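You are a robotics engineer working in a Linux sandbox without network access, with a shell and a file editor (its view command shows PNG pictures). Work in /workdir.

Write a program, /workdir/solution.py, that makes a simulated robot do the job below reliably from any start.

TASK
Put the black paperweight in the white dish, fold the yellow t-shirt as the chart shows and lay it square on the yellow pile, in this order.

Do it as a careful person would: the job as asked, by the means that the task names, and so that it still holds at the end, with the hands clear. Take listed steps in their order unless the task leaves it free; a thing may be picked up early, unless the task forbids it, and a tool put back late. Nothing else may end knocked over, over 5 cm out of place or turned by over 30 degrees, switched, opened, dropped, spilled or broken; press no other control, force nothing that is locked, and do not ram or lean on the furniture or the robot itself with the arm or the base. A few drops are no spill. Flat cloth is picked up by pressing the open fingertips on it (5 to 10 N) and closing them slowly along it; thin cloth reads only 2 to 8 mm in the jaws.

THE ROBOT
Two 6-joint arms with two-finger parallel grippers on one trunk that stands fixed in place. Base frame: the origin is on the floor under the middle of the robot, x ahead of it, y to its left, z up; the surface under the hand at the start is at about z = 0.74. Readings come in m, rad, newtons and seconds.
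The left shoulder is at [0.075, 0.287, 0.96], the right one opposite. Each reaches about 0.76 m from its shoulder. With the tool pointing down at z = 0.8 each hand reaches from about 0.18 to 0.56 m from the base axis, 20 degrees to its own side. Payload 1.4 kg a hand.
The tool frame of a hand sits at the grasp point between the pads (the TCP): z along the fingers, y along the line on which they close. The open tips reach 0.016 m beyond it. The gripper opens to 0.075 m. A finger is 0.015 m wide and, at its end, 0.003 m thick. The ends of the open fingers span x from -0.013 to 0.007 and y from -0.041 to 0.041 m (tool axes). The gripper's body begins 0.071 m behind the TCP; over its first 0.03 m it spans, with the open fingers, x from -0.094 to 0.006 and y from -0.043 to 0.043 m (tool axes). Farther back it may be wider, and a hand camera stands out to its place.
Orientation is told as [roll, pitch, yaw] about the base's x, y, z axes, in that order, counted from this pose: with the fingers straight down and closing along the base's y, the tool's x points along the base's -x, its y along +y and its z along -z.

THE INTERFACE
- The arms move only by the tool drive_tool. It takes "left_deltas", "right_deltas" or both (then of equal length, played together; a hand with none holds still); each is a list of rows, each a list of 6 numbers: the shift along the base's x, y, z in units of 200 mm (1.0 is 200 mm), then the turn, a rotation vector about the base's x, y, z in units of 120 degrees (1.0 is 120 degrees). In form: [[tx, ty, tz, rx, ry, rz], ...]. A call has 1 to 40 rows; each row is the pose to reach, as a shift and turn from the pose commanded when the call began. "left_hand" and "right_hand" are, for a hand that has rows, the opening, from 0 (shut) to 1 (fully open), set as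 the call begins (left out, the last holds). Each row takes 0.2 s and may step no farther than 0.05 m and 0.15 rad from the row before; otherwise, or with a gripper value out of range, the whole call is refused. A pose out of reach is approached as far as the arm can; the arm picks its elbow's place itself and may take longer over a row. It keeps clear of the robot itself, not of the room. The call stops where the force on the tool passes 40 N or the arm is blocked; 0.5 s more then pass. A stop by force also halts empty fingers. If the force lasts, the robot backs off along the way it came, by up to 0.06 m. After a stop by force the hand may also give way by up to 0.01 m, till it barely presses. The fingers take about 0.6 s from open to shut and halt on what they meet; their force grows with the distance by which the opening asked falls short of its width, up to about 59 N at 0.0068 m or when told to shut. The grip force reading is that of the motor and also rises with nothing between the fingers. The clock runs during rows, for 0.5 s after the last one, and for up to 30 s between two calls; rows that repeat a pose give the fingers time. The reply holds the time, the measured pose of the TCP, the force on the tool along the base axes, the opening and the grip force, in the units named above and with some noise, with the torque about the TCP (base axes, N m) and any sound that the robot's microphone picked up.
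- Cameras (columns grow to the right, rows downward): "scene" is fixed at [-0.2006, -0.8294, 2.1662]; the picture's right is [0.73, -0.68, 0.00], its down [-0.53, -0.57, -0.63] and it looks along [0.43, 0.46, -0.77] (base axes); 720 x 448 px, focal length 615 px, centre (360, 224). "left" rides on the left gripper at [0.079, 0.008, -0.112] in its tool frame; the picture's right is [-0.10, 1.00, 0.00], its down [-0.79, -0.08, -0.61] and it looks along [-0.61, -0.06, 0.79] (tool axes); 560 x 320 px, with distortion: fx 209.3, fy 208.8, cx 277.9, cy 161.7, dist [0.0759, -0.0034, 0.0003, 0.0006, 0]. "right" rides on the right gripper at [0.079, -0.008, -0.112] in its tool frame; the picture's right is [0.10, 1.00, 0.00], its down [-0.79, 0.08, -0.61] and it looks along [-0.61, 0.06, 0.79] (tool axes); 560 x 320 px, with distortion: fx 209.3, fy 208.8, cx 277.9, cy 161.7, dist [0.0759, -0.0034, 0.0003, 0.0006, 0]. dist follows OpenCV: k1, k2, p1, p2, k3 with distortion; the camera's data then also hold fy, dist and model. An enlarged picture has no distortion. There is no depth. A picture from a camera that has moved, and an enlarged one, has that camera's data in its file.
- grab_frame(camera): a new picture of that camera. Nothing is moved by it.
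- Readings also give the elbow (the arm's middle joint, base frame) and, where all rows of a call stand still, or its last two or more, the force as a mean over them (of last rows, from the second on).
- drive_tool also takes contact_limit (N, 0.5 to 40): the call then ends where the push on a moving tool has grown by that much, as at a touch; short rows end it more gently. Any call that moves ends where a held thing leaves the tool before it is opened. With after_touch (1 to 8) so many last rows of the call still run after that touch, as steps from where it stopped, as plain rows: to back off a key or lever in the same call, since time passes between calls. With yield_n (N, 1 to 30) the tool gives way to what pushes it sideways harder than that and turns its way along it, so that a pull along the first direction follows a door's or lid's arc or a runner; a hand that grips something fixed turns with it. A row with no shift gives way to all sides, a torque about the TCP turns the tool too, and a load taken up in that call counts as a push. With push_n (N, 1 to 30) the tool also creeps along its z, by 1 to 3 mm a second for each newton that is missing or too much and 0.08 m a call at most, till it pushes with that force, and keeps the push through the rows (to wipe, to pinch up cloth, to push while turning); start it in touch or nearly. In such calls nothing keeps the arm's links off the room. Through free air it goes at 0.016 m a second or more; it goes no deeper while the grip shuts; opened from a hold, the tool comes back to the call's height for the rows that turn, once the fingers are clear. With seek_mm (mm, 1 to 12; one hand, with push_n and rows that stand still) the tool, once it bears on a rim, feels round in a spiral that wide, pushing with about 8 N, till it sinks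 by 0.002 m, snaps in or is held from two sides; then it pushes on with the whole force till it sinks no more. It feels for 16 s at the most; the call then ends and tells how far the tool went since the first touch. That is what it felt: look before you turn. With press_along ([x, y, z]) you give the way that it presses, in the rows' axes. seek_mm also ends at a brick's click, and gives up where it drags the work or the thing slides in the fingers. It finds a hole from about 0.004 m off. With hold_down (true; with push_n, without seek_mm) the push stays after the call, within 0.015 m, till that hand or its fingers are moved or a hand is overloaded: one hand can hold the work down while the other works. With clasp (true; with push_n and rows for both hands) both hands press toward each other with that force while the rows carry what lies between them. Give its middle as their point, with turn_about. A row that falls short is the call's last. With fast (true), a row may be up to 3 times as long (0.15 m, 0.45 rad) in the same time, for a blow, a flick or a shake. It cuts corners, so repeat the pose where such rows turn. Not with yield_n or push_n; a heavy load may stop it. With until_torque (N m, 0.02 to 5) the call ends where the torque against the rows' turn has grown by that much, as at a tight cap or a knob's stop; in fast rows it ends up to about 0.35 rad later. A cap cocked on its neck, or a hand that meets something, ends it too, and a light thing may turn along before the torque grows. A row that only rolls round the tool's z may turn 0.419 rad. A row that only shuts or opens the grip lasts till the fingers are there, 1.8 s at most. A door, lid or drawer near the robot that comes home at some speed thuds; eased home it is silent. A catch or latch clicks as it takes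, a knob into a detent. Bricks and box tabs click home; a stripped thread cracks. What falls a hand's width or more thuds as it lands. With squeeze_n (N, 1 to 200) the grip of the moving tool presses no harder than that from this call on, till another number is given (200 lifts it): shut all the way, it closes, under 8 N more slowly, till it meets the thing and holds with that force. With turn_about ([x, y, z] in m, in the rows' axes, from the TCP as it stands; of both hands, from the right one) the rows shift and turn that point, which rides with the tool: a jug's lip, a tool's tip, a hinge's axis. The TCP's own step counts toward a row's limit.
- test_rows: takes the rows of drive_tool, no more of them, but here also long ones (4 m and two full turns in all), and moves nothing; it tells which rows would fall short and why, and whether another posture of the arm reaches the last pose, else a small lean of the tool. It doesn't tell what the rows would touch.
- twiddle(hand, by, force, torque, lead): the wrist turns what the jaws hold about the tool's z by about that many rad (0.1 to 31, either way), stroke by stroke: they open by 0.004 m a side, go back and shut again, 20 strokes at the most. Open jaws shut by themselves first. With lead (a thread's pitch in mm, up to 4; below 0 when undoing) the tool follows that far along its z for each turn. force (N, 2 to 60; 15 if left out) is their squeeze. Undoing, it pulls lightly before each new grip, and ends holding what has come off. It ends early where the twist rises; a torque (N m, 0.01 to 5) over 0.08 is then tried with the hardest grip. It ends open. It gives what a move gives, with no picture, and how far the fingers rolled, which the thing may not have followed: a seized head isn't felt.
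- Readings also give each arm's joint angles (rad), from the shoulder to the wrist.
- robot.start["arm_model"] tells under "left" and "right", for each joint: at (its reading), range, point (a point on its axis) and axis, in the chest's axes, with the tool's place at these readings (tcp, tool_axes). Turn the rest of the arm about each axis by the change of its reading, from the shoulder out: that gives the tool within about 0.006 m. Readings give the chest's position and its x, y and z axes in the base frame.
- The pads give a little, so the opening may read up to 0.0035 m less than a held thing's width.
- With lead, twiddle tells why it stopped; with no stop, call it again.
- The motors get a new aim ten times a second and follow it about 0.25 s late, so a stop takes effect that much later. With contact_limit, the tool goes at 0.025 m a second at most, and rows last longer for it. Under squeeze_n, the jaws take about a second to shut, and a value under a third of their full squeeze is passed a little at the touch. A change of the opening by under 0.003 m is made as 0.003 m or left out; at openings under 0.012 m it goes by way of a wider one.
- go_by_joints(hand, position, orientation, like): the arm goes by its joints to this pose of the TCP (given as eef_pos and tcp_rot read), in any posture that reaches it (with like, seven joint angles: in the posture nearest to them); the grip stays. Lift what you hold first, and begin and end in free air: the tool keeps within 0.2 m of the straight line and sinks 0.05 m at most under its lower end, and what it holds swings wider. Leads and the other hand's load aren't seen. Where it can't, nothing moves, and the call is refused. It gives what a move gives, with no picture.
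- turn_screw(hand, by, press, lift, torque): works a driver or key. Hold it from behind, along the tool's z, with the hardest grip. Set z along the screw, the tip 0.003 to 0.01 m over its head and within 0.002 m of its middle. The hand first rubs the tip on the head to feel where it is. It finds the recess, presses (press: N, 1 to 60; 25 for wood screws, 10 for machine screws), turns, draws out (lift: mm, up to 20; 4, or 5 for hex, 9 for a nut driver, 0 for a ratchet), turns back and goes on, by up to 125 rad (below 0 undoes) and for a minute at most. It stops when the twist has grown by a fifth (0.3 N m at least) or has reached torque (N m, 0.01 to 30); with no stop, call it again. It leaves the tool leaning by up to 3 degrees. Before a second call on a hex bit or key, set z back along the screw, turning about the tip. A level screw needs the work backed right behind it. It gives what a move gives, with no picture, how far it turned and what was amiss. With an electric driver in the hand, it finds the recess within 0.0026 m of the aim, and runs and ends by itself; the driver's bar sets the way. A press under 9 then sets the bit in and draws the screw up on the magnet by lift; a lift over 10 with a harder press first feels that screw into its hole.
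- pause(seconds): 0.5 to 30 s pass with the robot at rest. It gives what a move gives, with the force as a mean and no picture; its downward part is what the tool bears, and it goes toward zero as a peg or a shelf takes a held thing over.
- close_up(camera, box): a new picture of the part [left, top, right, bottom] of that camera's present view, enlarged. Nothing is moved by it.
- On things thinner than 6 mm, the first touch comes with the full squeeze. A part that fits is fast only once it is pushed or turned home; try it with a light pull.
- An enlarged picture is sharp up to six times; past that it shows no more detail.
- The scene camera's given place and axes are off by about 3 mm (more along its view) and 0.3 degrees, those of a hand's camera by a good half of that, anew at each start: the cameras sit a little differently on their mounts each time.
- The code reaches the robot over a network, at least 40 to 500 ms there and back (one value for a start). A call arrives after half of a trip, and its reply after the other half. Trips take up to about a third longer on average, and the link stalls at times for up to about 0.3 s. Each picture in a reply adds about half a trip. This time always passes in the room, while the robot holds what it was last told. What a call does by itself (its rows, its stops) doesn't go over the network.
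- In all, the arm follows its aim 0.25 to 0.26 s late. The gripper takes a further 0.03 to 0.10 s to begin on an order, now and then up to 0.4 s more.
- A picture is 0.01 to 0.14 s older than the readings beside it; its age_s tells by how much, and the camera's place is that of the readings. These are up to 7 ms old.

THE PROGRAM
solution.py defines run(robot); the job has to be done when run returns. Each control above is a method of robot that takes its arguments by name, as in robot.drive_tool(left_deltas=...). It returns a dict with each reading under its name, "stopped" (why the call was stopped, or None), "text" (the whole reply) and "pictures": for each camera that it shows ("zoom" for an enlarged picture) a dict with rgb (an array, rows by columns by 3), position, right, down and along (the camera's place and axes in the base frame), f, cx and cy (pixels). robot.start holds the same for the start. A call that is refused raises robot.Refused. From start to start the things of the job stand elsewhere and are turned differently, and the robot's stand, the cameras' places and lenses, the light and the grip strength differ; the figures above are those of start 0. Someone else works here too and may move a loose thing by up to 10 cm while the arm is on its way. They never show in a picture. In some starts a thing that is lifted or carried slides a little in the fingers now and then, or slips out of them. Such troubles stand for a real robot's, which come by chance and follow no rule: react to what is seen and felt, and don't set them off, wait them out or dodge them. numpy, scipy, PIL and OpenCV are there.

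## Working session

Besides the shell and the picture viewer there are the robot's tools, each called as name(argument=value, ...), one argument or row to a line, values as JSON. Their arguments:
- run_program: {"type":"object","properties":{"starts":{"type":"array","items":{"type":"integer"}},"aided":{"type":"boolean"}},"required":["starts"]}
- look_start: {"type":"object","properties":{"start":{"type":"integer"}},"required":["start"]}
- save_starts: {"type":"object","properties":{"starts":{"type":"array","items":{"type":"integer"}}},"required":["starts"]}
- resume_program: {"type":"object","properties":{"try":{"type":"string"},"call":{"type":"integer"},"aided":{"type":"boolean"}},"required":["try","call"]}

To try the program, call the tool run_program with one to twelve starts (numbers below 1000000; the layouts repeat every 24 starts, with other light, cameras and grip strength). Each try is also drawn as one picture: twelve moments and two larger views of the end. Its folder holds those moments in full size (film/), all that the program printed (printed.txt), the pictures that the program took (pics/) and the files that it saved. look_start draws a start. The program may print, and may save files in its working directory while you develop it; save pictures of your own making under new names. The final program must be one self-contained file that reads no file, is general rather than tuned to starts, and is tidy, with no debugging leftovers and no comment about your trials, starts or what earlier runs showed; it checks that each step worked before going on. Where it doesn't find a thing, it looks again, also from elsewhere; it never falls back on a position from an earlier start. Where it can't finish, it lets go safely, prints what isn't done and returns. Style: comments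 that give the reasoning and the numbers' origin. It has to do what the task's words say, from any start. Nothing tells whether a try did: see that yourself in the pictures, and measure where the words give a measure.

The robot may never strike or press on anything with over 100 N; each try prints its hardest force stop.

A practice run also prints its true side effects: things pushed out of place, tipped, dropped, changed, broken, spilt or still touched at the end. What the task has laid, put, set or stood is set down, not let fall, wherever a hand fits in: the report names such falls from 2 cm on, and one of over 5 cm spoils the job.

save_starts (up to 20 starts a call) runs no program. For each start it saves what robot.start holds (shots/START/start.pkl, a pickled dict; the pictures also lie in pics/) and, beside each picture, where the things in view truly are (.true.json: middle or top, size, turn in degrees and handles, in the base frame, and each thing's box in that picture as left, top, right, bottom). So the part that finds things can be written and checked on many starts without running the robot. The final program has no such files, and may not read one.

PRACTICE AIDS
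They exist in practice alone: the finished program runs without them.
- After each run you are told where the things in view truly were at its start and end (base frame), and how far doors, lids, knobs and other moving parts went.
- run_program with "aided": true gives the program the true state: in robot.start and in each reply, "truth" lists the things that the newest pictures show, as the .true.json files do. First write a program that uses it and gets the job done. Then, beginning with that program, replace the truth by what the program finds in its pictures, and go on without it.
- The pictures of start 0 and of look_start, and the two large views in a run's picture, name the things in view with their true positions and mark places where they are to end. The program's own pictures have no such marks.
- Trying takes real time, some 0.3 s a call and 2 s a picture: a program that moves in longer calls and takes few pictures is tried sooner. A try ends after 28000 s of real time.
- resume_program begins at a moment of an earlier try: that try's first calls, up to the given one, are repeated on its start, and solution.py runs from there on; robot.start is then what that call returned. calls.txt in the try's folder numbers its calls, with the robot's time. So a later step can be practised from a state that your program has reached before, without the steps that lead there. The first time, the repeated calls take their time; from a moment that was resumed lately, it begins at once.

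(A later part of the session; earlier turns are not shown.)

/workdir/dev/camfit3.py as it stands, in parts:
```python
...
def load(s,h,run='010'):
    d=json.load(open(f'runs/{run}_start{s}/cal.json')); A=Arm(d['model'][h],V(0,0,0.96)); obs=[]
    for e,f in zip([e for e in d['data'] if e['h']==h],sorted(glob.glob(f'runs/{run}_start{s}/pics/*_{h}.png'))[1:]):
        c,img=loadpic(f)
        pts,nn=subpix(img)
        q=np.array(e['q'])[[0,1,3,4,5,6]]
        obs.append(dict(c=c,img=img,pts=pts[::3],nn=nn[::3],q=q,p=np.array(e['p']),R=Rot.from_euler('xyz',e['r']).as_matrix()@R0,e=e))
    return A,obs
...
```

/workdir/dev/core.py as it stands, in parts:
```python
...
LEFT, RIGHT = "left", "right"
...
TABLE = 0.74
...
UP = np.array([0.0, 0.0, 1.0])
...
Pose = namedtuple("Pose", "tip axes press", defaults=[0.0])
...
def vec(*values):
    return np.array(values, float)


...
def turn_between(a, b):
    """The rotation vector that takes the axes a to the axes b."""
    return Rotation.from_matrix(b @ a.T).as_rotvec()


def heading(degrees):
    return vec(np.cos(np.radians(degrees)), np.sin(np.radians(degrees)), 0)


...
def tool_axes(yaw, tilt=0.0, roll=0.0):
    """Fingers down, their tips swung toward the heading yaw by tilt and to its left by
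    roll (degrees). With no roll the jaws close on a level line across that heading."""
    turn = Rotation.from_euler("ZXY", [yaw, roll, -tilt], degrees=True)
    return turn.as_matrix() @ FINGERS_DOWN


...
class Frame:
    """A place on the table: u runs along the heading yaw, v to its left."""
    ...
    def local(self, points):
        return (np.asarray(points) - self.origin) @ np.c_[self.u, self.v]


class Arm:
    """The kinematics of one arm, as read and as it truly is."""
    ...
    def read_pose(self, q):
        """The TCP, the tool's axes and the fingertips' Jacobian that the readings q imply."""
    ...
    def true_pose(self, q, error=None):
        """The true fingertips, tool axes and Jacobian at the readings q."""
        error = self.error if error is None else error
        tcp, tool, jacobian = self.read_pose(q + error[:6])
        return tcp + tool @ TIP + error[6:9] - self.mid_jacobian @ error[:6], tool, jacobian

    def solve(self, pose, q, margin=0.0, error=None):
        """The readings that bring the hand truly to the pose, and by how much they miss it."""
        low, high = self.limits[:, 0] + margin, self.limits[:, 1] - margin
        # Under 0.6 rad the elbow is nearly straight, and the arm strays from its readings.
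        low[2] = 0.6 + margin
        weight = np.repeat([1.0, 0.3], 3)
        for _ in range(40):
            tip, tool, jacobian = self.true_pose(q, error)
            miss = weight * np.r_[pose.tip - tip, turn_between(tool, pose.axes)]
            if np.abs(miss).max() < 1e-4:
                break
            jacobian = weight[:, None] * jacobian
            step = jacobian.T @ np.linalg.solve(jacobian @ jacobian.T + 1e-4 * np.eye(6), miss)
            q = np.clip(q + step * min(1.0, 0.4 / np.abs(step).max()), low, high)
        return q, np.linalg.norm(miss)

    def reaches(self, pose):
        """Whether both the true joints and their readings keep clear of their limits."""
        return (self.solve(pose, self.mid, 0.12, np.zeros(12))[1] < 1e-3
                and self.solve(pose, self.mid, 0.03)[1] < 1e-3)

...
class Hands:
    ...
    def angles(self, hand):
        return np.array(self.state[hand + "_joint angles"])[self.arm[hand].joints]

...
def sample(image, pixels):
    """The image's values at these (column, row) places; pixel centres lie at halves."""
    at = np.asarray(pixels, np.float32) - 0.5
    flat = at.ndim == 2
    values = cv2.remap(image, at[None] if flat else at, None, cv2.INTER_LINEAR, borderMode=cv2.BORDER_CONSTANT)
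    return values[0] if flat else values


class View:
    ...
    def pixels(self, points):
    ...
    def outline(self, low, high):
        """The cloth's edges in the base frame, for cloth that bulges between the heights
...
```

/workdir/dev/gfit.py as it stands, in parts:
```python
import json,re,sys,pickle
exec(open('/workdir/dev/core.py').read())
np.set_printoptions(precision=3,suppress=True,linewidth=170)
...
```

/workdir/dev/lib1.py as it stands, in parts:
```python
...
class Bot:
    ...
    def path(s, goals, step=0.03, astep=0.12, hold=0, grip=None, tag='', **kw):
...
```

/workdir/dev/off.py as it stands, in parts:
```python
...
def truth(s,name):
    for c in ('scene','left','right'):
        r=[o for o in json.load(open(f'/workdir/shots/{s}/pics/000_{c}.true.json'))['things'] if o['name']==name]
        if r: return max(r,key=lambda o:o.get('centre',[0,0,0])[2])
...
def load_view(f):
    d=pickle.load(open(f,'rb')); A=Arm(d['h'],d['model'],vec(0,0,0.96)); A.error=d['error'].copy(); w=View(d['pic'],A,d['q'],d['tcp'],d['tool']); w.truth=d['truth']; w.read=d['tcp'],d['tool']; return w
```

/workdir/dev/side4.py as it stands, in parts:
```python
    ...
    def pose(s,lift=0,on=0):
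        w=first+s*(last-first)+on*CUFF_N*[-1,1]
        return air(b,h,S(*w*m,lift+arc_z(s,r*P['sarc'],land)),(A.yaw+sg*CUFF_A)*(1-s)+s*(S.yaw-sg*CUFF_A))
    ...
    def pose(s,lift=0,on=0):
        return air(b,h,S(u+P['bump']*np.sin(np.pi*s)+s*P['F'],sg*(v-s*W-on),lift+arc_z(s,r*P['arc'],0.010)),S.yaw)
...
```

run_program(
  starts=[0,1,2,3,4,5,30,31,32,33],
  aided=true,
)

```text
start 0: the program ran to its end; ended at 51 s after 32 calls; force stops 0; side effects: none; picture: runs/032_start0/film.png
truly, at the start (base frame, m): black paperweight middle [0.394, -0.251, 0.794], turned -94.0 degrees; tee dish top [0.63, -0.291, 0.744], turned -110.0 degrees; yellow t-shirt middle [0.498, 0.137, 0.742], its own corners (two of the hem, then the upper outer ends) [[0.277, -0.042, 0.742], [0.257, 0.29, 0.742], [0.598, 0.396, 0.743], [0.627, -0.108, 0.743]], the middle of its top edge [0.701, 0.149, 0.742], 100% lying open; folded yellow t-shirt middle [0.411, -0.255, 0.771], turned -92.0 degrees; folded yellow t-shirt middle [0.41, -0.254, 0.75], turned -95.0 degrees; white dish middle [0.63, -0.291, 0.748], turned -110.0 degrees
truly, at the end (base frame, m): black paperweight middle [0.625, -0.287, 0.756], turned -100.0 degrees; tee dish top [0.631, -0.293, 0.744], turned -110.0 degrees; yellow t-shirt middle [0.498, 0.137, 0.742], its own corners (two of the hem, then the upper outer ends) [[0.277, -0.042, 0.742], [0.257, 0.29, 0.742], [0.598, 0.396, 0.743], [0.627, -0.108, 0.743]], the middle of its top edge [0.701, 0.149, 0.742], 100% lying open; folded yellow t-shirt middle [0.411, -0.255, 0.771], turned -92.0 degrees; folded yellow t-shirt middle [0.41, -0.254, 0.75], turned -95.0 degrees; cup divider middle [0.359, 0.58, 0.778], turned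 -90.0 degrees; cup divider middle [0.399, 0.58, 0.778], turned -90.0 degrees; divider block middle [0.4, 0.58, 0.75], turned -90.0 degrees; cup divider middle [0.439, 0.58, 0.778], turned -90.0 degrees; white dish middle [0.631, -0.293, 0.748], turned -110.0 degrees; blank panel middle [0.56, 0.64, 0.818], turned -90.0 degrees; split cup middle [0.4, 0.695, 0.764], turned -98.0 degrees

start 1: the program ran to its end; ended at 47 s after 32 calls; force stops 0; side effects: none; picture: runs/032_start1/film.png
truly, at the start (base frame, m): black paperweight middle [0.3, -0.251, 0.794], turned -91.0 degrees; tee dish top [0.535, -0.192, 0.744], turned -72.0 degrees; yellow t-shirt middle [0.426, 0.14, 0.742], its own corners (two of the hem, then the upper outer ends) [[0.195, -0.027, 0.742], [0.195, 0.306, 0.742], [0.541, 0.392, 0.743], [0.541, -0.113, 0.743]], the middle of its top edge [0.629, 0.14, 0.742], 100% lying open; folded yellow t-shirt middle [0.318, -0.255, 0.771], turned -90.0 degrees; folded yellow t-shirt middle [0.316, -0.252, 0.75], turned -92.0 degrees; white dish middle [0.535, -0.192, 0.748], turned -72.0 degrees
truly, at the end (base frame, m): black paperweight middle [0.528, -0.193, 0.756], turned -88.0 degrees; tee dish top [0.535, -0.192, 0.744], turned -72.0 degrees; yellow t-shirt middle [0.426, 0.14, 0.742], its own corners (two of the hem, then the upper outer ends) [[0.195, -0.027, 0.742], [0.195, 0.306, 0.742], [0.541, 0.392, 0.743], [0.541, -0.113, 0.743]], the middle of its top edge [0.629, 0.14, 0.742], 100% lying open; folded yellow t-shirt middle [0.318, -0.255, 0.771], turned -90.0 degrees; folded yellow t-shirt middle [0.316, -0.252, 0.75], turned -92.0 degrees; cup divider middle [0.299, 0.58, 0.778], turned -90.0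 degrees; cup divider middle [0.259, 0.58, 0.778], turned -90.0 degrees; cup divider middle [0.339, 0.58, 0.778], turned -90.0 degrees; divider block middle [0.3, 0.58, 0.75], turned -90.0 degrees; white dish middle [0.535, -0.192, 0.748], turned -72.0 degrees; panel rest middle [0.46, 0.64, 0.757], turned -90.0 degrees; split cup middle [0.3, 0.695, 0.764], turned -98.0 degrees

start 2: the program ran to its end; ended at 48 s after 32 calls; force stops 0; side effects: none; picture: runs/032_start2/film.png
truly, at the start (base frame, m): black paperweight middle [0.296, -0.272, 0.794], turned -87.0 degrees; tee dish top [0.536, -0.19, 0.744], turned -103.0 degrees; yellow t-shirt middle [0.41, 0.156, 0.742], its own corners (two of the hem, then the upper outer ends) [[0.175, -0.005, 0.742], [0.183, 0.328, 0.742], [0.531, 0.405, 0.743], [0.519, -0.099, 0.743]], the middle of its top edge [0.613, 0.151, 0.742], 100% lying open; folded yellow t-shirt middle [0.314, -0.274, 0.771], turned -86.0 degrees; tote lid middle [0.445, -0.725, 0.886], turned 180.0 degrees; folded yellow t-shirt middle [0.315, -0.269, 0.75], turned -89.0 degrees; storage tote middle [0.445, -0.725, 0.737], turned 180.0 degrees; white dish middle [0.536, -0.19, 0.748], turned -103.0 degrees
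truly, at the end (base frame, m): black paperweight middle [0.537, -0.188, 0.756], turned -85.0 degrees; tee dish top [0.536, -0.19, 0.744], turned -103.0 degrees; yellow t-shirt middle [0.41, 0.156, 0.742], its own corners (two of the hem, then the upper outer ends) [[0.175, -0.005, 0.742], [0.183, 0.328, 0.742], [0.531, 0.405, 0.743], [0.519, -0.099, 0.743]], the middle of its top edge [0.613, 0.151, 0.742], 100% lying open; folded yellow t-shirt middle [0.314, -0.274, 0.771], turned -86.0 degrees; folded yellow t-shirt middle [0.315, -0.269, 0.75], turned -89.0 degrees; divider block middle [0.3, 0.58, 0.75], turned -90.0 degrees; white dish middle [0.536, -0.19, 0.748], turned -103.0 degrees

start 3: the program ran to its end; ended at 53 s after 32 calls; force stops 0; side effects: none; picture: runs/032_start3/film.png
truly, at the start (base frame, m): black paperweight middle [0.343, -0.277, 0.794], turned -95.0 degrees; tee dish top [0.623, -0.18, 0.744], turned -86.0 degrees; yellow t-shirt middle [0.441, 0.171, 0.742], its own corners (two of the hem, then the upper outer ends) [[0.206, 0.01, 0.742], [0.214, 0.342, 0.742], [0.562, 0.42, 0.743], [0.55, -0.084, 0.743]], the middle of its top edge [0.644, 0.166, 0.742], 100% lying open; folded yellow t-shirt middle [0.36, -0.282, 0.771], turned -94.0 degrees; folded yellow t-shirt middle [0.359, -0.282, 0.75], turned -96.0 degrees; white dish middle [0.623, -0.18, 0.748], turned -86.0 degrees; folding chart middle [0.8, -0.22, 0.873], turned -90.0 degrees
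truly, at the end (base frame, m): black paperweight middle [0.62, -0.177, 0.756], turned -88.0 degrees; tee dish top [0.623, -0.18, 0.744], turned -86.0 degrees; yellow t-shirt middle [0.441, 0.171, 0.742], its own corners (two of the hem, then the upper outer ends) [[0.206, 0.01, 0.742], [0.214, 0.342, 0.742], [0.562, 0.42, 0.743], [0.55, -0.084, 0.743]], the middle of its top edge [0.644, 0.166, 0.742], 100% lying open; folded yellow t-shirt middle [0.36, -0.282, 0.771], turned -94.0 degrees; folded yellow t-shirt middle [0.359, -0.282, 0.75], turned -96.0 degrees; divider block middle [0.35, 0.58, 0.75], turned -90.0 degrees; blank panel middle [0.51, 0.64, 0.818], turned -90.0 degrees; panel rest middle [0.51, 0.64, 0.757], turned -90.0 degrees; white dish middle [0.623, -0.18, 0.748], turned -86.0 degrees

start 4: the program ran to its end; ended at 56 s after 32 calls; force stops 0; side effects: none; picture: runs/032_start4/film.png
truly, at the start (base frame, m): black paperweight middle [0.335, -0.295, 0.794], turned -90.0 degrees; tee dish top [0.564, -0.333, 0.744], turned -71.0 degrees; yellow t-shirt middle [0.447, 0.089, 0.742], its own corners (two of the hem, then the upper outer ends) [[0.217, -0.08, 0.742], [0.214, 0.253, 0.742], [0.56, 0.342, 0.743], [0.564, -0.163, 0.743]], the middle of its top edge [0.65, 0.091, 0.742], 100% lying open; folded yellow t-shirt middle [0.353, -0.298, 0.771], turned -89.0 degrees; folded yellow t-shirt middle [0.352, -0.295, 0.75], turned -91.0 degrees; white dish middle [0.564, -0.333, 0.748], turned -71.0 degrees; folding chart middle [0.762, -0.267, 0.873], turned -91.0 degrees
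truly, at the end (base frame, m): black paperweight middle [0.561, -0.325, 0.756], turned -94.0 degrees; tee dish top [0.564, -0.333, 0.744], turned -71.0 degrees; yellow t-shirt middle [0.447, 0.089, 0.742], its own corners (two of the hem, then the upper outer ends) [[0.217, -0.08, 0.742], [0.214, 0.253, 0.742], [0.56, 0.342, 0.743], [0.564, -0.163, 0.743]], the middle of its top edge [0.65, 0.091, 0.742], 100% lying open; folded yellow t-shirt middle [0.353, -0.298, 0.771], turned -89.0 degrees; folded yellow t-shirt middle [0.352, -0.295, 0.75], turned -91.0 degrees; cup divider middle [0.309, 0.53, 0.778], turned -90.0 degrees; cup divider middle [0.349, 0.53, 0.778], turned -90.0 degrees; divider block middle [0.35, 0.53, 0.75], turned -90.0 degrees; cup divider middle [0.389, 0.53, 0.778], turned -90.0 degrees; white dish middle [0.564, -0.333, 0.748], turned -71.0 degrees; split cup middle [0.35, 0.645, 0.764], turned -98.0 degrees

start 5: the program ran to its end; ended at 45 s after 32 calls; force stops 0; side effects: none; picture: runs/032_start5/film.png
truly, at the start (base frame, m): black paperweight middle [0.389, -0.257, 0.794], turned -89.0 degrees; tee dish top [0.652, -0.187, 0.744], turned -100.0 degrees; yellow t-shirt middle [0.512, 0.146, 0.742], its own corners (two of the hem, then the upper outer ends) [[0.28, -0.02, 0.742], [0.281, 0.313, 0.742], [0.628, 0.398, 0.743], [0.626, -0.107, 0.743]], the middle of its top edge [0.715, 0.145, 0.742], 100% lying open; folded yellow t-shirt middle [0.407, -0.259, 0.771], turned -88.0 degrees; folded yellow t-shirt middle [0.405, -0.255, 0.75], turned -90.0 degrees
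truly, at the end (base frame, m): black paperweight middle [0.647, -0.195, 0.756], turned -87.0 degrees; tee dish top [0.652, -0.187, 0.744], turned -100.0 degrees; yellow t-shirt middle [0.512, 0.146, 0.742], its own corners (two of the hem, then the upper outer ends) [[0.28, -0.02, 0.742], [0.281, 0.313, 0.742], [0.628, 0.398, 0.743], [0.626, -0.107, 0.743]], the middle of its top edge [0.715, 0.145, 0.742], 100% lying open; folded yellow t-shirt middle [0.407, -0.259, 0.771], turned -88.0 degrees; folded yellow t-shirt middle [0.405, -0.255, 0.75], turned -90.0 degrees; white dish middle [0.652, -0.187, 0.748], turned -100.0 degrees; blank panel middle [0.56, 0.64, 0.818], turned -90.0 degrees; panel rest middle [0.56, 0.64, 0.757], turned -90.0 degrees

start 30: the program ran to its end; ended at 47 s after 32 calls; force stops 0; side effects: none; picture: runs/032_start30/film.png
truly, at the start (base frame, m): black paperweight middle [0.339, -0.265, 0.794], turned -93.0 degrees; tee dish top [0.595, -0.228, 0.744], turned -75.0 degrees; yellow t-shirt middle [0.451, 0.155, 0.742], its own corners (two of the hem, then the upper outer ends) [[0.226, -0.019, 0.742], [0.214, 0.313, 0.742], [0.557, 0.411, 0.743], [0.575, -0.093, 0.743]], the middle of its top edge [0.654, 0.162, 0.742], 100% lying open; folded yellow t-shirt middle [0.357, -0.269, 0.771], turned -92.0 degrees; folded yellow t-shirt middle [0.355, -0.268, 0.75], turned -94.0 degrees; tote lid middle [0.495, -0.725, 0.886], turned 180.0 degrees; red paint tube middle [0.01, -0.823, 0.83], turned 83.0 degrees; storage tote middle [0.495, -0.725, 0.737], turned 180.0 degrees
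truly, at the end (base frame, m): black paperweight middle [0.59, -0.227, 0.756], turned -91.0 degrees; tee dish top [0.595, -0.228, 0.744], turned -75.0 degrees; yellow t-shirt middle [0.451, 0.155, 0.742], its own corners (two of the hem, then the upper outer ends) [[0.226, -0.019, 0.742], [0.214, 0.313, 0.742], [0.557, 0.411, 0.743], [0.575, -0.093, 0.743]], the middle of its top edge [0.654, 0.162, 0.742], 100% lying open; folded yellow t-shirt middle [0.357, -0.269, 0.771], turned -92.0 degrees; folded yellow t-shirt middle [0.355, -0.268, 0.75], turned -94.0 degrees; divider block middle [0.35, 0.58, 0.75], turned -90.0 degrees; cup divider middle [0.389, 0.58, 0.778], turned -90.0 degrees; white dish middle [0.595, -0.228, 0.748], turned -75.0 degrees; blank panel middle [0.51, 0.64, 0.818], turned -90.0 degrees; panel rest middle [0.51, 0.64, 0.757], turned -90.0 degrees

start 31: the program ran to its end; ended at 48 s after 32 calls; force stops 0; side effects: none; picture: runs/032_start31/film.png
truly, at the start (base frame, m): black paperweight middle [0.301, -0.292, 0.794], turned -91.0 degrees; tee dish top [0.532, -0.391, 0.744], turned -77.0 degrees; yellow t-shirt middle [0.406, 0.029, 0.742], its own corners (two of the hem, then the upper outer ends) [[0.179, -0.143, 0.742], [0.17, 0.189, 0.742], [0.514, 0.284, 0.743], [0.527, -0.22, 0.743]], the middle of its top edge [0.609, 0.034, 0.742], 100% lying open; folded yellow t-shirt middle [0.319, -0.296, 0.771], turned -90.0 degrees; folded yellow t-shirt middle [0.317, -0.293, 0.75], turned -93.0 degrees; white dish middle [0.532, -0.391, 0.748], turned -77.0 degrees; folding chart middle [0.744, -0.29, 0.873], turned -92.0 degrees
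truly, at the end (base frame, m): black paperweight middle [0.53, -0.389, 0.756], turned -104.0 degrees; tee dish top [0.532, -0.391, 0.744], turned -77.0 degrees; yellow t-shirt middle [0.406, 0.029, 0.742], its own corners (two of the hem, then the upper outer ends) [[0.179, -0.143, 0.742], [0.17, 0.189, 0.742], [0.514, 0.284, 0.743], [0.527, -0.22, 0.743]], the middle of its top edge [0.609, 0.034, 0.742], 100% lying open; folded yellow t-shirt middle [0.319, -0.296, 0.771], turned -90.0 degrees; folded yellow t-shirt middle [0.317, -0.293, 0.75], turned -93.0 degrees; white dish middle [0.532, -0.391, 0.748], turned -77.0 degrees; blank panel middle [0.46, 0.54, 0.818], turned -90.0 degrees

start 32: the program ran to its end; ended at 47 s after 32 calls; force stops 0; side effects: none; picture: runs/032_start32/film.png
truly, at the start (base frame, m): black paperweight middle [0.397, -0.286, 0.794], turned -86.0 degrees; tee dish top [0.638, -0.271, 0.744], turned -68.0 degrees; yellow t-shirt middle [0.498, 0.121, 0.742], its own corners (two of the hem, then the upper outer ends) [[0.262, -0.039, 0.742], [0.271, 0.294, 0.742], [0.62, 0.37, 0.743], [0.606, -0.135, 0.743]], the middle of its top edge [0.701, 0.115, 0.742], 100% lying open; folded yellow t-shirt middle [0.415, -0.287, 0.771], turned -84.0 degrees; folded yellow t-shirt middle [0.416, -0.281, 0.75], turned -87.0 degrees
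truly, at the end (base frame, m): black paperweight middle [0.629, -0.271, 0.756], turned -86.0 degrees; tee dish top [0.635, -0.272, 0.744], turned -70.0 degrees; yellow t-shirt middle [0.498, 0.121, 0.742], its own corners (two of the hem, then the upper outer ends) [[0.262, -0.039, 0.742], [0.271, 0.294, 0.742], [0.62, 0.37, 0.743], [0.606, -0.135, 0.743]], the middle of its top edge [0.701, 0.115, 0.742], 100% lying open; folded yellow t-shirt middle [0.415, -0.287, 0.771], turned -84.0 degrees; folded yellow t-shirt middle [0.416, -0.281, 0.75], turned -87.0 degrees; white dish middle [0.635, -0.272, 0.748], turned -70.0 degrees; blank panel middle [0.56, 0.64, 0.818], turned -90.0 degrees; split cup middle [0.4, 0.695, 0.764], turned -98.0 degrees

start 33: the program ran to its end; ended at 45 s after 32 calls; force stops 0; side effects: none; picture: runs/032_start33/film.png
truly, at the start (base frame, m): black paperweight middle [0.338, -0.316, 0.794], turned -94.0 degrees; tee dish top [0.555, -0.308, 0.744], turned -91.0 degrees; yellow t-shirt middle [0.476, 0.14, 0.742], its own corners (two of the hem, then the upper outer ends) [[0.245, -0.027, 0.742], [0.245, 0.306, 0.742], [0.591, 0.392, 0.743], [0.591, -0.113, 0.743]], the middle of its top edge [0.679, 0.14, 0.742], 100% lying open; folded yellow t-shirt middle [0.355, -0.321, 0.771], turned -93.0 degrees; folded yellow t-shirt middle [0.354, -0.32, 0.75], turned -95.0 degrees; white dish middle [0.555, -0.308, 0.748], turned -91.0 degrees; folding chart middle [0.773, -0.216, 0.873], turned -95.0 degrees
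truly, at the end (base frame, m): black paperweight middle [0.552, -0.308, 0.756], turned -93.0 degrees; tee dish top [0.555, -0.308, 0.744], turned -91.0 degrees; yellow t-shirt middle [0.476, 0.14, 0.742], its own corners (two of the hem, then the upper outer ends) [[0.245, -0.027, 0.742], [0.245, 0.306, 0.742], [0.591, 0.392, 0.743], [0.591, -0.113, 0.743]], the middle of its top edge [0.679, 0.14, 0.742], 100% lying open; folded yellow t-shirt middle [0.355, -0.321, 0.771], turned -93.0 degrees; folded yellow t-shirt middle [0.354, -0.32, 0.75], turned -95.0 degrees; white dish middle [0.555, -0.308, 0.748], turned -91.0 degrees
```

```bash
cd /workdir; cut -c1-130 runs/032_start0/log.txt; grep -h '!!\|CRASH' runs/032*/log.txt | cut -c1-200; ls runs/032_start0/*.pkl | tail -7; python3 - <<'E'
import glob,pickle,cv2,numpy as np
rows=[]
for s in (0,1,2,3,4,5,30,31,32,33):
    fs=sorted(glob.glob(f'/workdir/runs/032_start{s}/*_right.pkl'))[4:]
    rows.append(np.hstack([cv2.resize(pickle.load(open(f,'rb'))['pic']['rgb'][::-1,::-1,::-1],(280,160),interpolation=cv2.INTER_AREA) for f in fs]))
cv2.imwrite('/tmp/sheet.png',np.vstack(rows))
E
```

```text
start [ 0.394 -0.251  0.794] [ 0.63  -0.291  0.748] [ 0.411 -0.255  0.771]
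shirt [ 0.  -2.  -0.1] [348, 186, 262, 299, 233, 242, 263, 309]
[13] over     t=22 w=34 r [ 0.39  -0.319  1.031] e=[-3 -1  1] 0d F=[ 1  0 -1] o=75.0
over [ 0.394 -0.251  0.794] [ 0.63  -0.291  0.748] [ 0.411 -0.255  0.771]
[15] dishview t=28 w=41 r [ 0.602 -0.29   0.858] e=[-1  1  0] 0d F=[-6  0 -1] o=75.0
dish [ 0.394 -0.251  0.794] [ 0.63  -0.291  0.748] [ 0.411 -0.255  0.771]
[17] hover    t=30 w=45 r [ 0.421 -0.247  0.849] e=[-3  0 -1] 0d F=[ 3 -1  0] o=75.0
hover [ 0.394 -0.251  0.794] [ 0.63  -0.291  0.748] [ 0.411 -0.255  0.771]
[19] at w     t=32 w=48 r [ 0.392 -0.251  0.784] e=[-5 -1 -4] 1d F=[1 0 2] o=75.0
[20] grip     t=35 w=52 r [ 0.396 -0.251  0.784] e=[-1  0 -4] 1d F=[ 0 -1  2] o=44.4
[21] lift     t=37 w=56 r [ 0.397 -0.251  0.807] e=[ 0  0 -1] 0d F=[ 1  0 -2] o=44.4
lift [ 0.393 -0.249  0.815] [ 0.63  -0.291  0.748] [ 0.411 -0.255  0.771]
[23] carry    t=40 w=62 r [ 0.635 -0.29   0.808] e=[2 1 3] 1d F=[-4 -1  0] o=44.4
carry [ 0.633 -0.284  0.814] [ 0.63  -0.291  0.748] [ 0.411 -0.255  0.771]
[25] low      t=42 w=65 r [ 0.628 -0.29   0.769] e=[-5  1 -1] 1d F=[0 0 0] o=44.4
[26] put      t=43 w=68 r [ 0.625 -0.29   0.748] e=[-8  1 -2] 2d F=[1 0 6] o=44.4
[27] open     t=44 w=70 r [ 0.626 -0.29   0.748] e=[-7  1 -2] 2d F=[-1  1  3] o=56.4
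[29] dishview t=47 w=74 r [ 0.604 -0.291  0.86 ] e=[1 0 3] 0d F=[5 0 0] o=75.0
end [ 0.625 -0.287  0.756] [ 0.631 -0.293  0.748] [ 0.411 -0.255  0.771]
[31] pile     t=51 w=79 r [ 0.39  -0.238  0.988] e=[-2  0  0] 0d F=[3 2 1] o=75.0
pile [ 0.625 -0.287  0.756] [ 0.631 -0.293  0.748] [ 0.411 -0.255  0.771]
runs/032_start0/014_right.pkl
runs/032_start0/016_right.pkl
runs/032_start0/018_right.pkl
runs/032_start0/022_right.pkl
runs/032_start0/024_right.pkl
runs/032_start0/030_right.pkl
runs/032_start0/032_right.pkl
```

View /tmp/sheet.png

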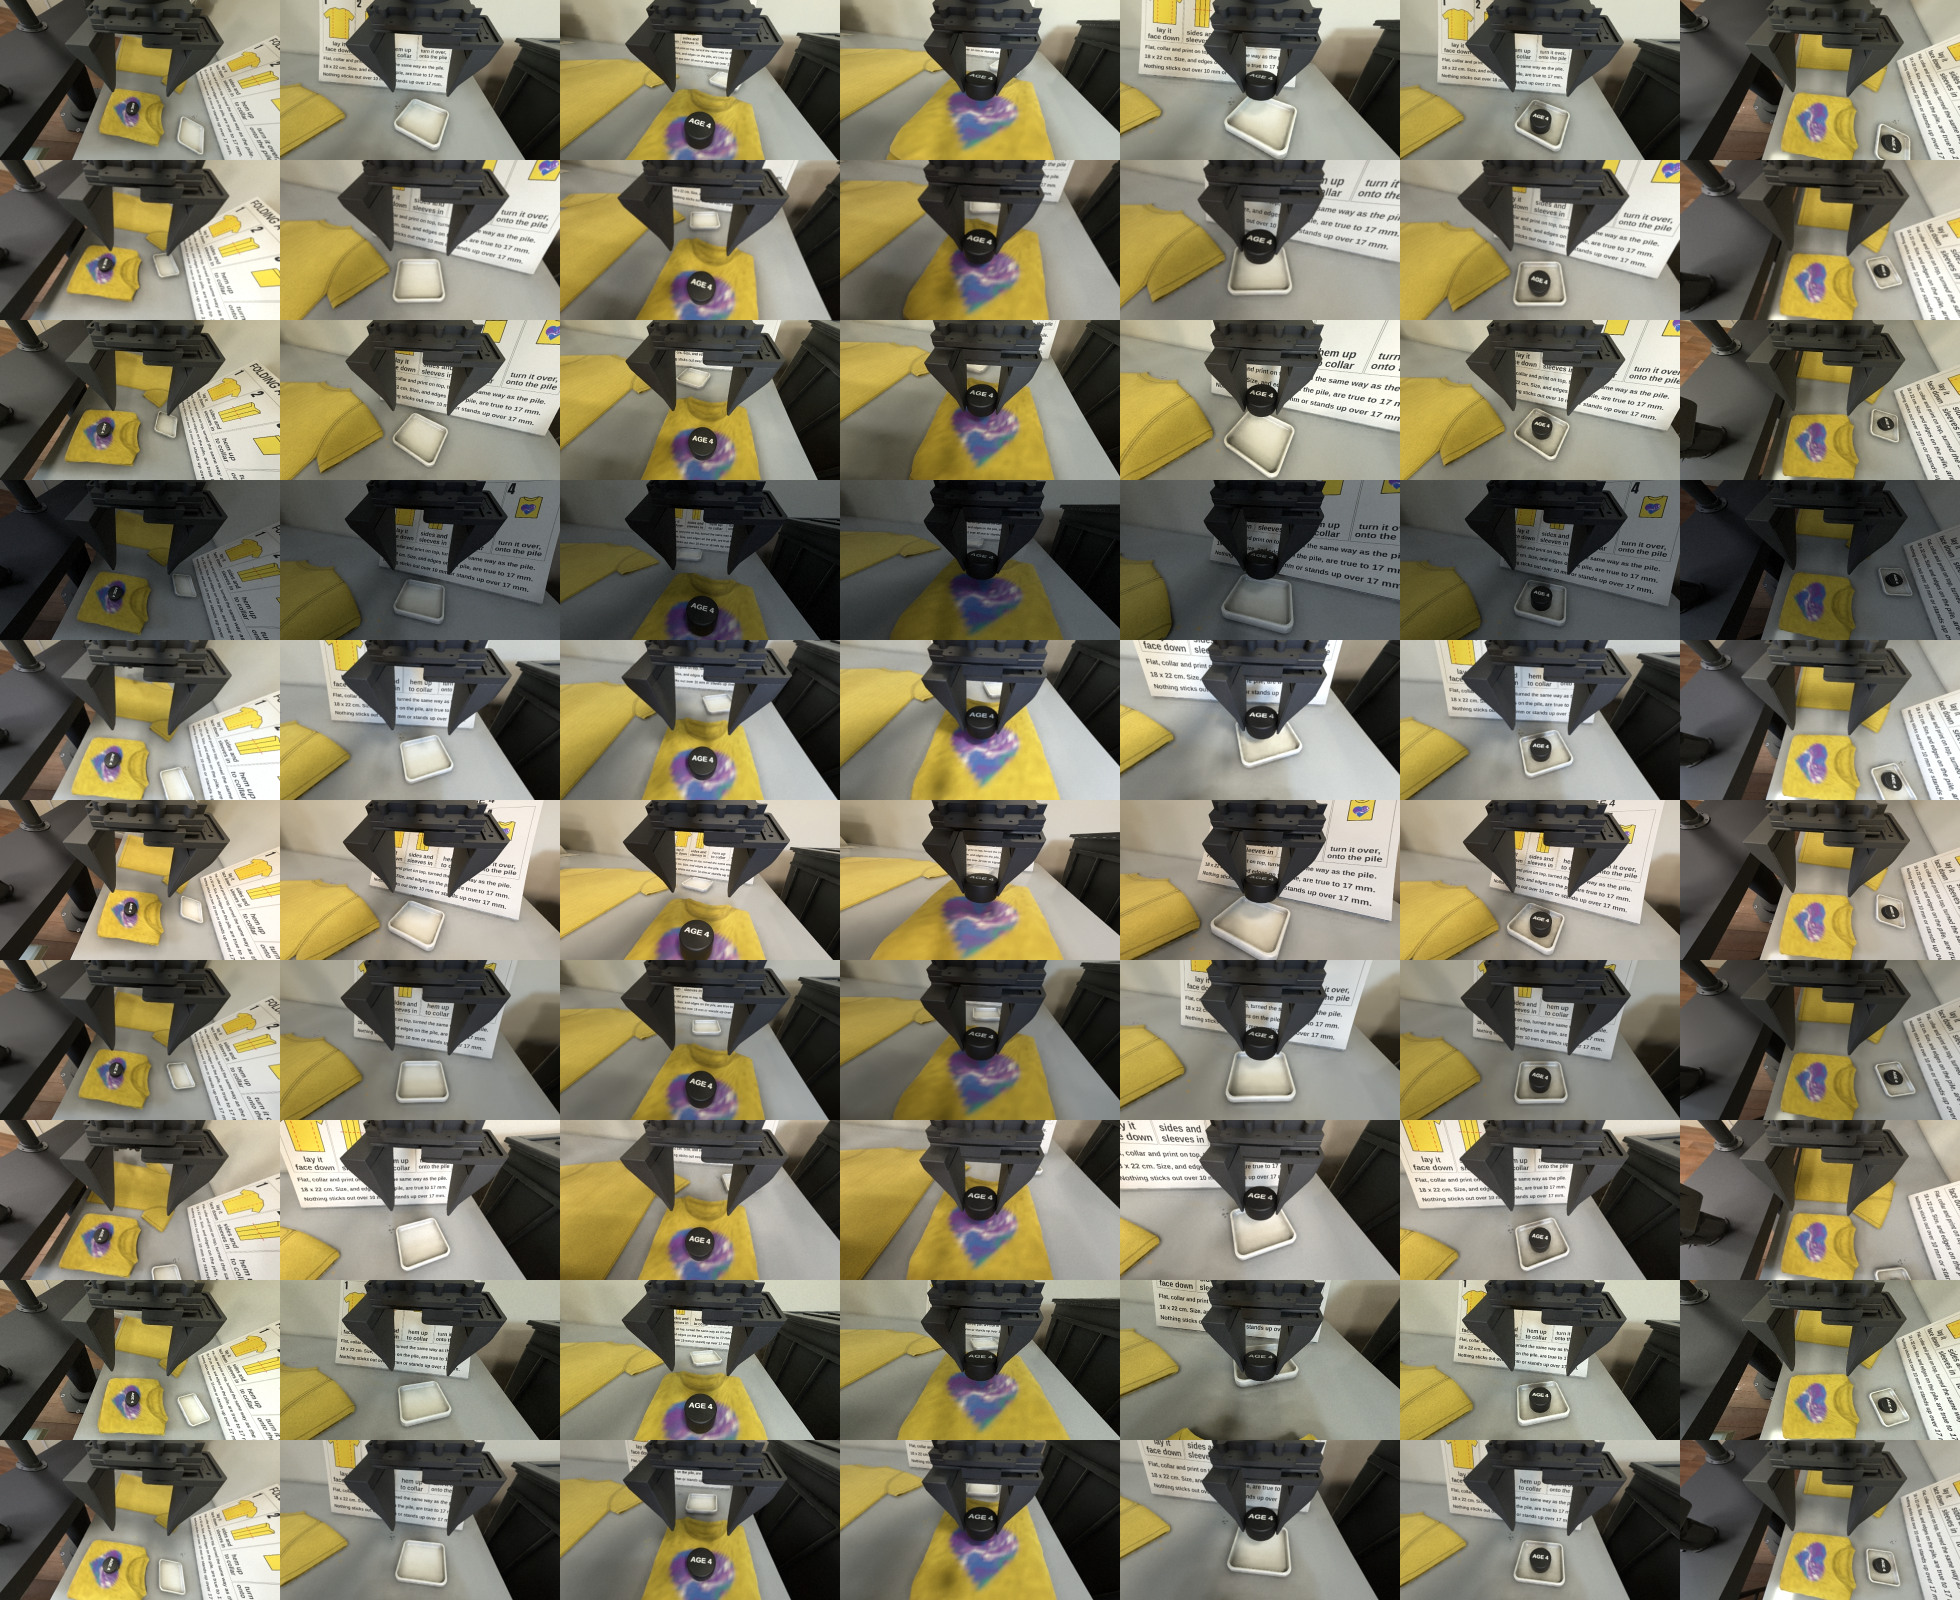

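```bash
cd /workdir; grep -h 'carry\|lift' runs/032_start32/log.txt | cut -c1-150; cat > /tmp/t5.py <<'E'
import sys; sys.path.insert(0,'/workdir/dev')
from off import *
def rect(w,F,z,half=(0.08,0.08),px=0.001):
    U,W=np.meshgrid(np.arange(half[0],-half[0],-px),np.arange(half[1],-half[1],-px),indexing='ij')
    return np.clip(sample(w.rgb,w.pixels(F.origin+U[...,None]*F.u+W[...,None]*F.v+(z-TABLE)*UP)),0,255).astype(np.uint8)[...,::-1].copy()
rows=[[],[],[],[]]
for s in (0,1,2,3,4,5,30,31,32,33):
    V=[load_view(f) for f in sorted(glob.glob(f'/workdir/runs/032_start{s}/*_right.pkl'))[4:]]
    D=V[1].truth['white dish']; F=Frame(*D['centre'][:2],D['yaw'])
    rows[0].append(rect(V[0],F,0.756,(0.08,0.09))); rows[1].append(rect(V[1],F,0.756,(0.08,0.09)))
    P=V[6].truth['folded yellow t-shirt']; Q=Frame(*P['centre'][:2],P['yaw']+90)
    for k,i in ((2,0),(3,6)):
        im=rect(V[i],Q,0.775,(0.16,0.135),0.0015); p,n,_=V[i].outline(0.745,0.772); L=Q.local(p)
        for a,b_ in L: cv2.circle(im,(int((0.135-b_)/0.0015),int((0.16-a)/0.0015)),0,(255,0,0))
        cv2.rectangle(im,(int((0.135-0.0945)/0.0015),int((0.16-0.1145)/0.0015)),(int((0.135+0.0945)/0.0015),int((0.16+0.1145)/0.0015)),(0,0,255))
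        rows[k].append(im[:,:180])
print(D,P)
cv2.imwrite('/tmp/sheet.png',np.vstack([np.hstack([i[:,:180] for i in r]) for r in rows]))
E
python3 /tmp/t5.py
```

```text
[21] lift     t=31 w=54 r [ 0.398 -0.286  0.808] e=[-2  0  0] 0d F=[ 1  0 -3] o=44.5
lift [ 0.395 -0.282  0.815] [ 0.638 -0.271  0.748] [ 0.415 -0.287  0.771]
[23] carry    t=34 w=60 r [ 0.605 -0.273  0.763] e=[-36  -3 -42] 8d F=[-7  0 -1] o=44.5
carry [ 0.605 -0.272  0.771] [ 0.638 -0.271  0.748] [ 0.415 -0.287  0.771]
{'name': 'white dish', 'centre': [0.555, -0.308, 0.748], 'size': [0.1, 0.09, 0.016], 'yaw': -91.0, 'tilt': 0, 'foot_top_z': [0.74, 0.756]} {'name': 'folded yellow t-shirt', 'centre': [0.355, -0.321, 0.771], 'size': [0.189, 0.229, 0.021], 'yaw': -93.0, 'tilt': 0, 'foot_top_z': [0.761, 0.782]}
```

View /tmp/sheet.png

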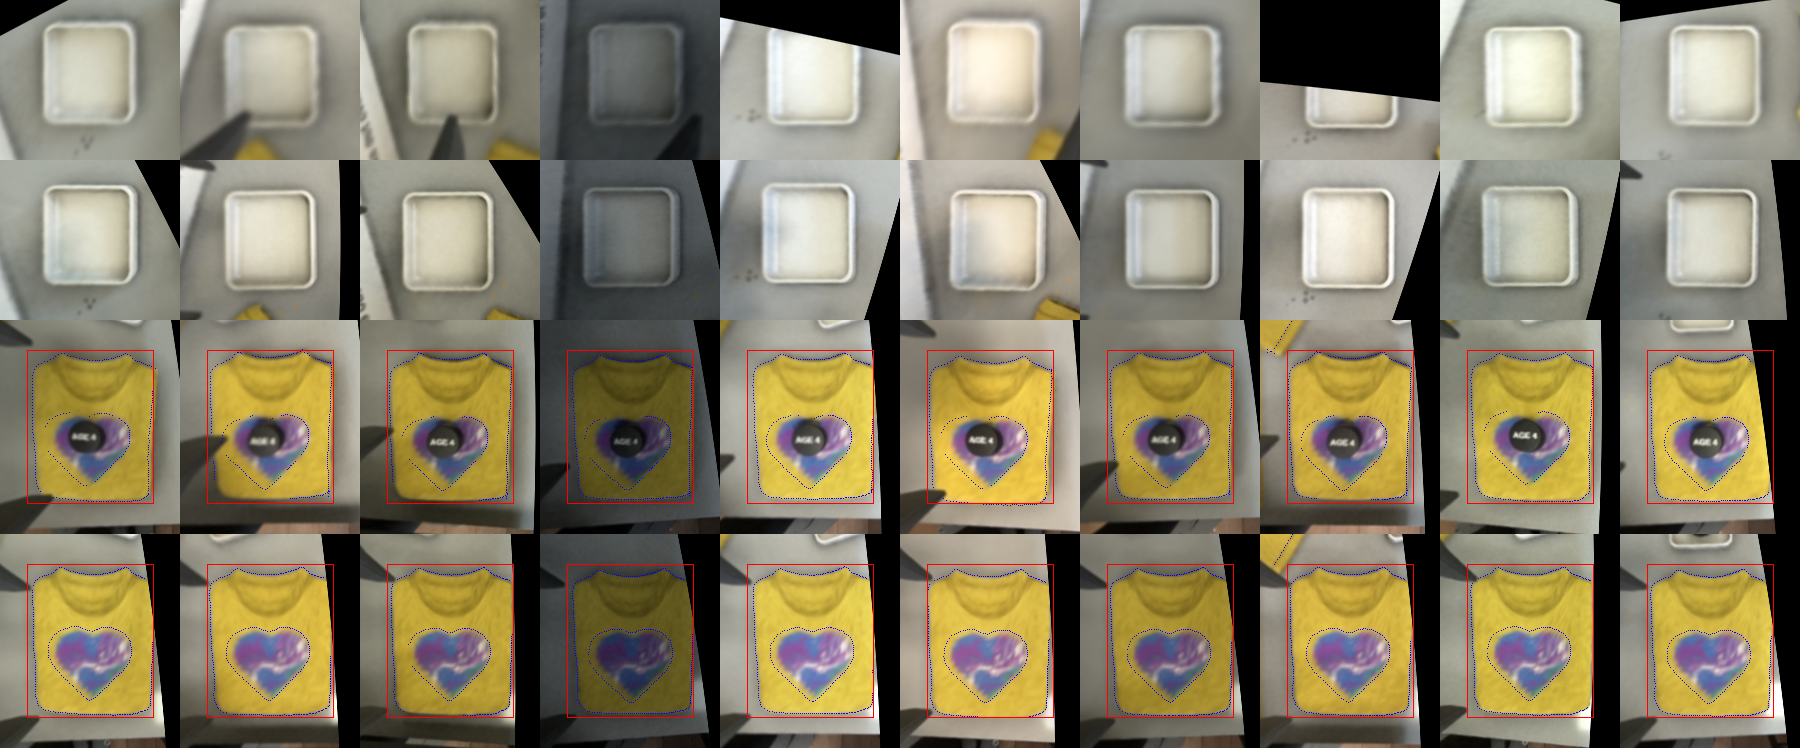

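```bash
cd /workdir; cut -c1-150 runs/032_start32/log.txt | grep '^\['; python3 - <<'E'
import sys; sys.path.insert(0,'/workdir/dev')
from off import *
for f in sorted(glob.glob(f'/workdir/runs/032_start32/*_right.pkl'))[5:]:
    w=load_view(f); print(f[-13:],w.angles.round(2),w.read[0],w.arm.read_pose(w.angles)[0])
print(np.degrees(w.arm.error[:6]).round(1),w.arm.error[6:])
E
sed -n 20,28p runs/032_start32/calls.txt
```

```text
[13] over     t=19 w=33 r [ 0.39  -0.32   1.031] e=[-2 -2  0] 0d F=[-1  0 -2] o=74.9
[15] dishview t=24 w=40 r [ 0.608 -0.271  0.856] e=[2 1 0] 0d F=[-6  1  0] o=74.9
[17] hover    t=26 w=44 r [ 0.429 -0.283  0.85 ] e=[2 2 0] 0d F=[3 1 0] o=74.9
[19] at w     t=28 w=47 r [ 0.395 -0.286  0.785] e=[-5  0 -3] 1d F=[ 0 -1  1] o=74.9
[20] grip     t=30 w=51 r [ 0.399 -0.286  0.785] e=[-1  0 -3] 0d F=[0 0 1] o=44.5
[21] lift     t=31 w=54 r [ 0.398 -0.286  0.808] e=[-2  0  0] 0d F=[ 1  0 -3] o=44.5
[23] carry    t=34 w=60 r [ 0.605 -0.273  0.763] e=[-36  -3 -42] 8d F=[-7  0 -1] o=44.5
[25] low      t=36 w=64 r [ 0.632 -0.272  0.762] e=[-9 -1 -8] 2d F=[-1  1  1] o=44.5
[26] put      t=37 w=67 r [ 0.634 -0.271  0.749] e=[-7  0 -1] 2d F=[ 0 -1  6] o=44.5
[27] open     t=38 w=69 r [ 0.635 -0.271  0.747] e=[-7  0 -3] 2d F=[-6  0  4] o=56.6
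[29] dishview t=42 w=73 r [ 0.607 -0.273  0.855] e=[ 0 -1 -1] 0d F=[5 0 2] o=74.5
[31] pile     t=47 w=79 r [ 0.396 -0.269  0.987] e=[0 0 0] 0d F=[3 1 0] o=74.5
016_right.pkl [ 0.05  0.98  0.82  0.97  1.56 -0.04] [ 0.5969 -0.271   0.8675] [ 0.5973 -0.2707  0.8679]
018_right.pkl [ 0.05  0.26  2.02  0.5   1.56 -0.03] [ 0.4175 -0.2815  0.8617] [ 0.4173 -0.2813  0.8613]
022_right.pkl [ 0.05  0.25  2.23  0.3   1.57 -0.03] [ 0.3863 -0.2837  0.8198] [ 0.3864 -0.2839  0.8199]
024_right.pkl [ 0.05  1.3   0.56  1.06  1.56 -0.04] [ 0.5965 -0.2726  0.7775] [ 0.5962 -0.2727  0.7769]
030_right.pkl [ 0.05  0.98  0.83  0.96  1.56 -0.04] [ 0.5956 -0.2724  0.8668] [ 0.5958 -0.2728  0.8666]
032_right.pkl [ 0.31  0.26  1.48  1.4   1.74 -1.29] [ 0.3948 -0.2656  1.002 ] [ 0.3947 -0.2661  1.0021]
[ 0.4  0.1 -0.3 -1.1  0.7  2.6] [ 0.0014 -0.0003 -0.0003 -0.0004 -0.0009  0.0007]
20 30.1 s drive_tool
21 31.3 s drive_tool
22 31.4 s grab_frame
23 34.5 s drive_tool
24 34.5 s grab_frame
25 35.8 s drive_tool
26 37.2 s drive_tool
27 38.5 s drive_tool
28 40.2 s drive_tool
```

```bash
cd /workdir; python3 - <<'E'
s=open('dev/core.py').read()
old=s[s.index("        weight = np.repeat([1.0, 0.3], 3)\n"):s.index("    def reaches(self, pose):")]
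new='''        # Out of reach, the hand rather leans than leaves its place.
        weight = np.repeat([1.0, 0.05], 3)
        q = np.clip(q, low, high)
        for _ in range(40):
            tip, tool, jacobian = self.true_pose(q, error)
            miss = weight * np.r_[pose.tip - tip, turn_between(tool, pose.axes)]
            free = np.ones(6, bool)
            while True:
                usable = weight[:, None] * jacobian * free
                step = usable.T @ np.linalg.solve(usable @ usable.T + 1e-5 * np.eye(6), miss)
                blocked = free & (((q <= low) & (step < 0)) | ((q >= high) & (step > 0)))
                if not blocked.any():
                    break
                free &= ~blocked
            if np.abs(step).max() < 3e-4:
                break
            q = np.clip(q + step * min(1.0, 0.4 / np.abs(step).max()), low, high)
        return q, np.linalg.norm(miss)

'''
s=s.replace(old,new).replace("np.zeros(12))[1] < 1e-3","np.zeros(12))[1] < 2e-4").replace("self.mid, 0.03)[1] < 1e-3","self.mid, 0.03)[1] < 2e-4"); open('dev/core.py','w').write(s)
E
cat > /tmp/t4.py <<'E'
import sys; sys.path.insert(0,'/workdir/dev')
from off import *
st=pickle.load(open('/workdir/shots/0/start.pkl','rb')); A=Arm(RIGHT,st['arm_model'][RIGHT],vec(0,0,0.96))
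t=time.time()
for tilt in (0,30,50):
    out=[]
    for z in (0.745,0.8,0.85,0.9,0.95,1.0,1.05):
        rs=[r for r in np.arange(0.1,0.76,0.01) if A.reaches(Pose(A.base+r*heading(0)+z*UP,tool_axes(0,tilt)))]
        out.append(f'{min(rs):.2f}-{max(rs):.2f}({len(rs)})' if rs else '    -    ')
    print(f'{tilt:4}',*out)
print((time.time()-t)/21/66)
for r in (0.57,0.59,0.61,0.65):
    P=Pose(A.base+r*heading(0)+0.805*UP,tool_axes(0,25)); q,m=A.solve(P,A.mid); tip,tool,_=A.true_pose(q); print(q.round(2),(tip-P.tip)*1e3,np.degrees(turn_between(P.axes,tool)))
E
python3 /tmp/t4.py
```

```text
   0 0.10-0.47(38) 0.10-0.47(38) 0.10-0.45(36) 0.10-0.42(33) 0.10-0.37(28)     -         -    
  30 0.23-0.61(39) 0.20-0.60(41) 0.10-0.59(50) 0.10-0.58(49) 0.10-0.55(46) 0.10-0.52(43) 0.14-0.48(35)
  50 0.31-0.69(39) 0.30-0.69(40) 0.27-0.68(42) 0.17-0.67(51) 0.14-0.65(52) 0.10-0.63(54) 0.10-0.60(51)
0.002384676905765506
[-0.    1.05  0.9   0.75  1.57  0.  ] [-0.0001  0.     -0.    ] [ 0.     -0.0006 -0.    ]
[-0.    1.21  0.61  0.89  1.57  0.  ] [-0.0003  0.     -0.0001] [ 0.     -0.0019 -0.    ]
[-0.    1.22  0.6   0.81  1.57  0.  ] [-0.7138  0.0002 -0.1304] [-0.0012 -4.1676 -0.0006]
[-0.    1.25  0.6   0.63  1.57  0.  ] [-2.2861  0.0004 -0.328 ] [ -0.0024 -12.8556  -0.0043]
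```

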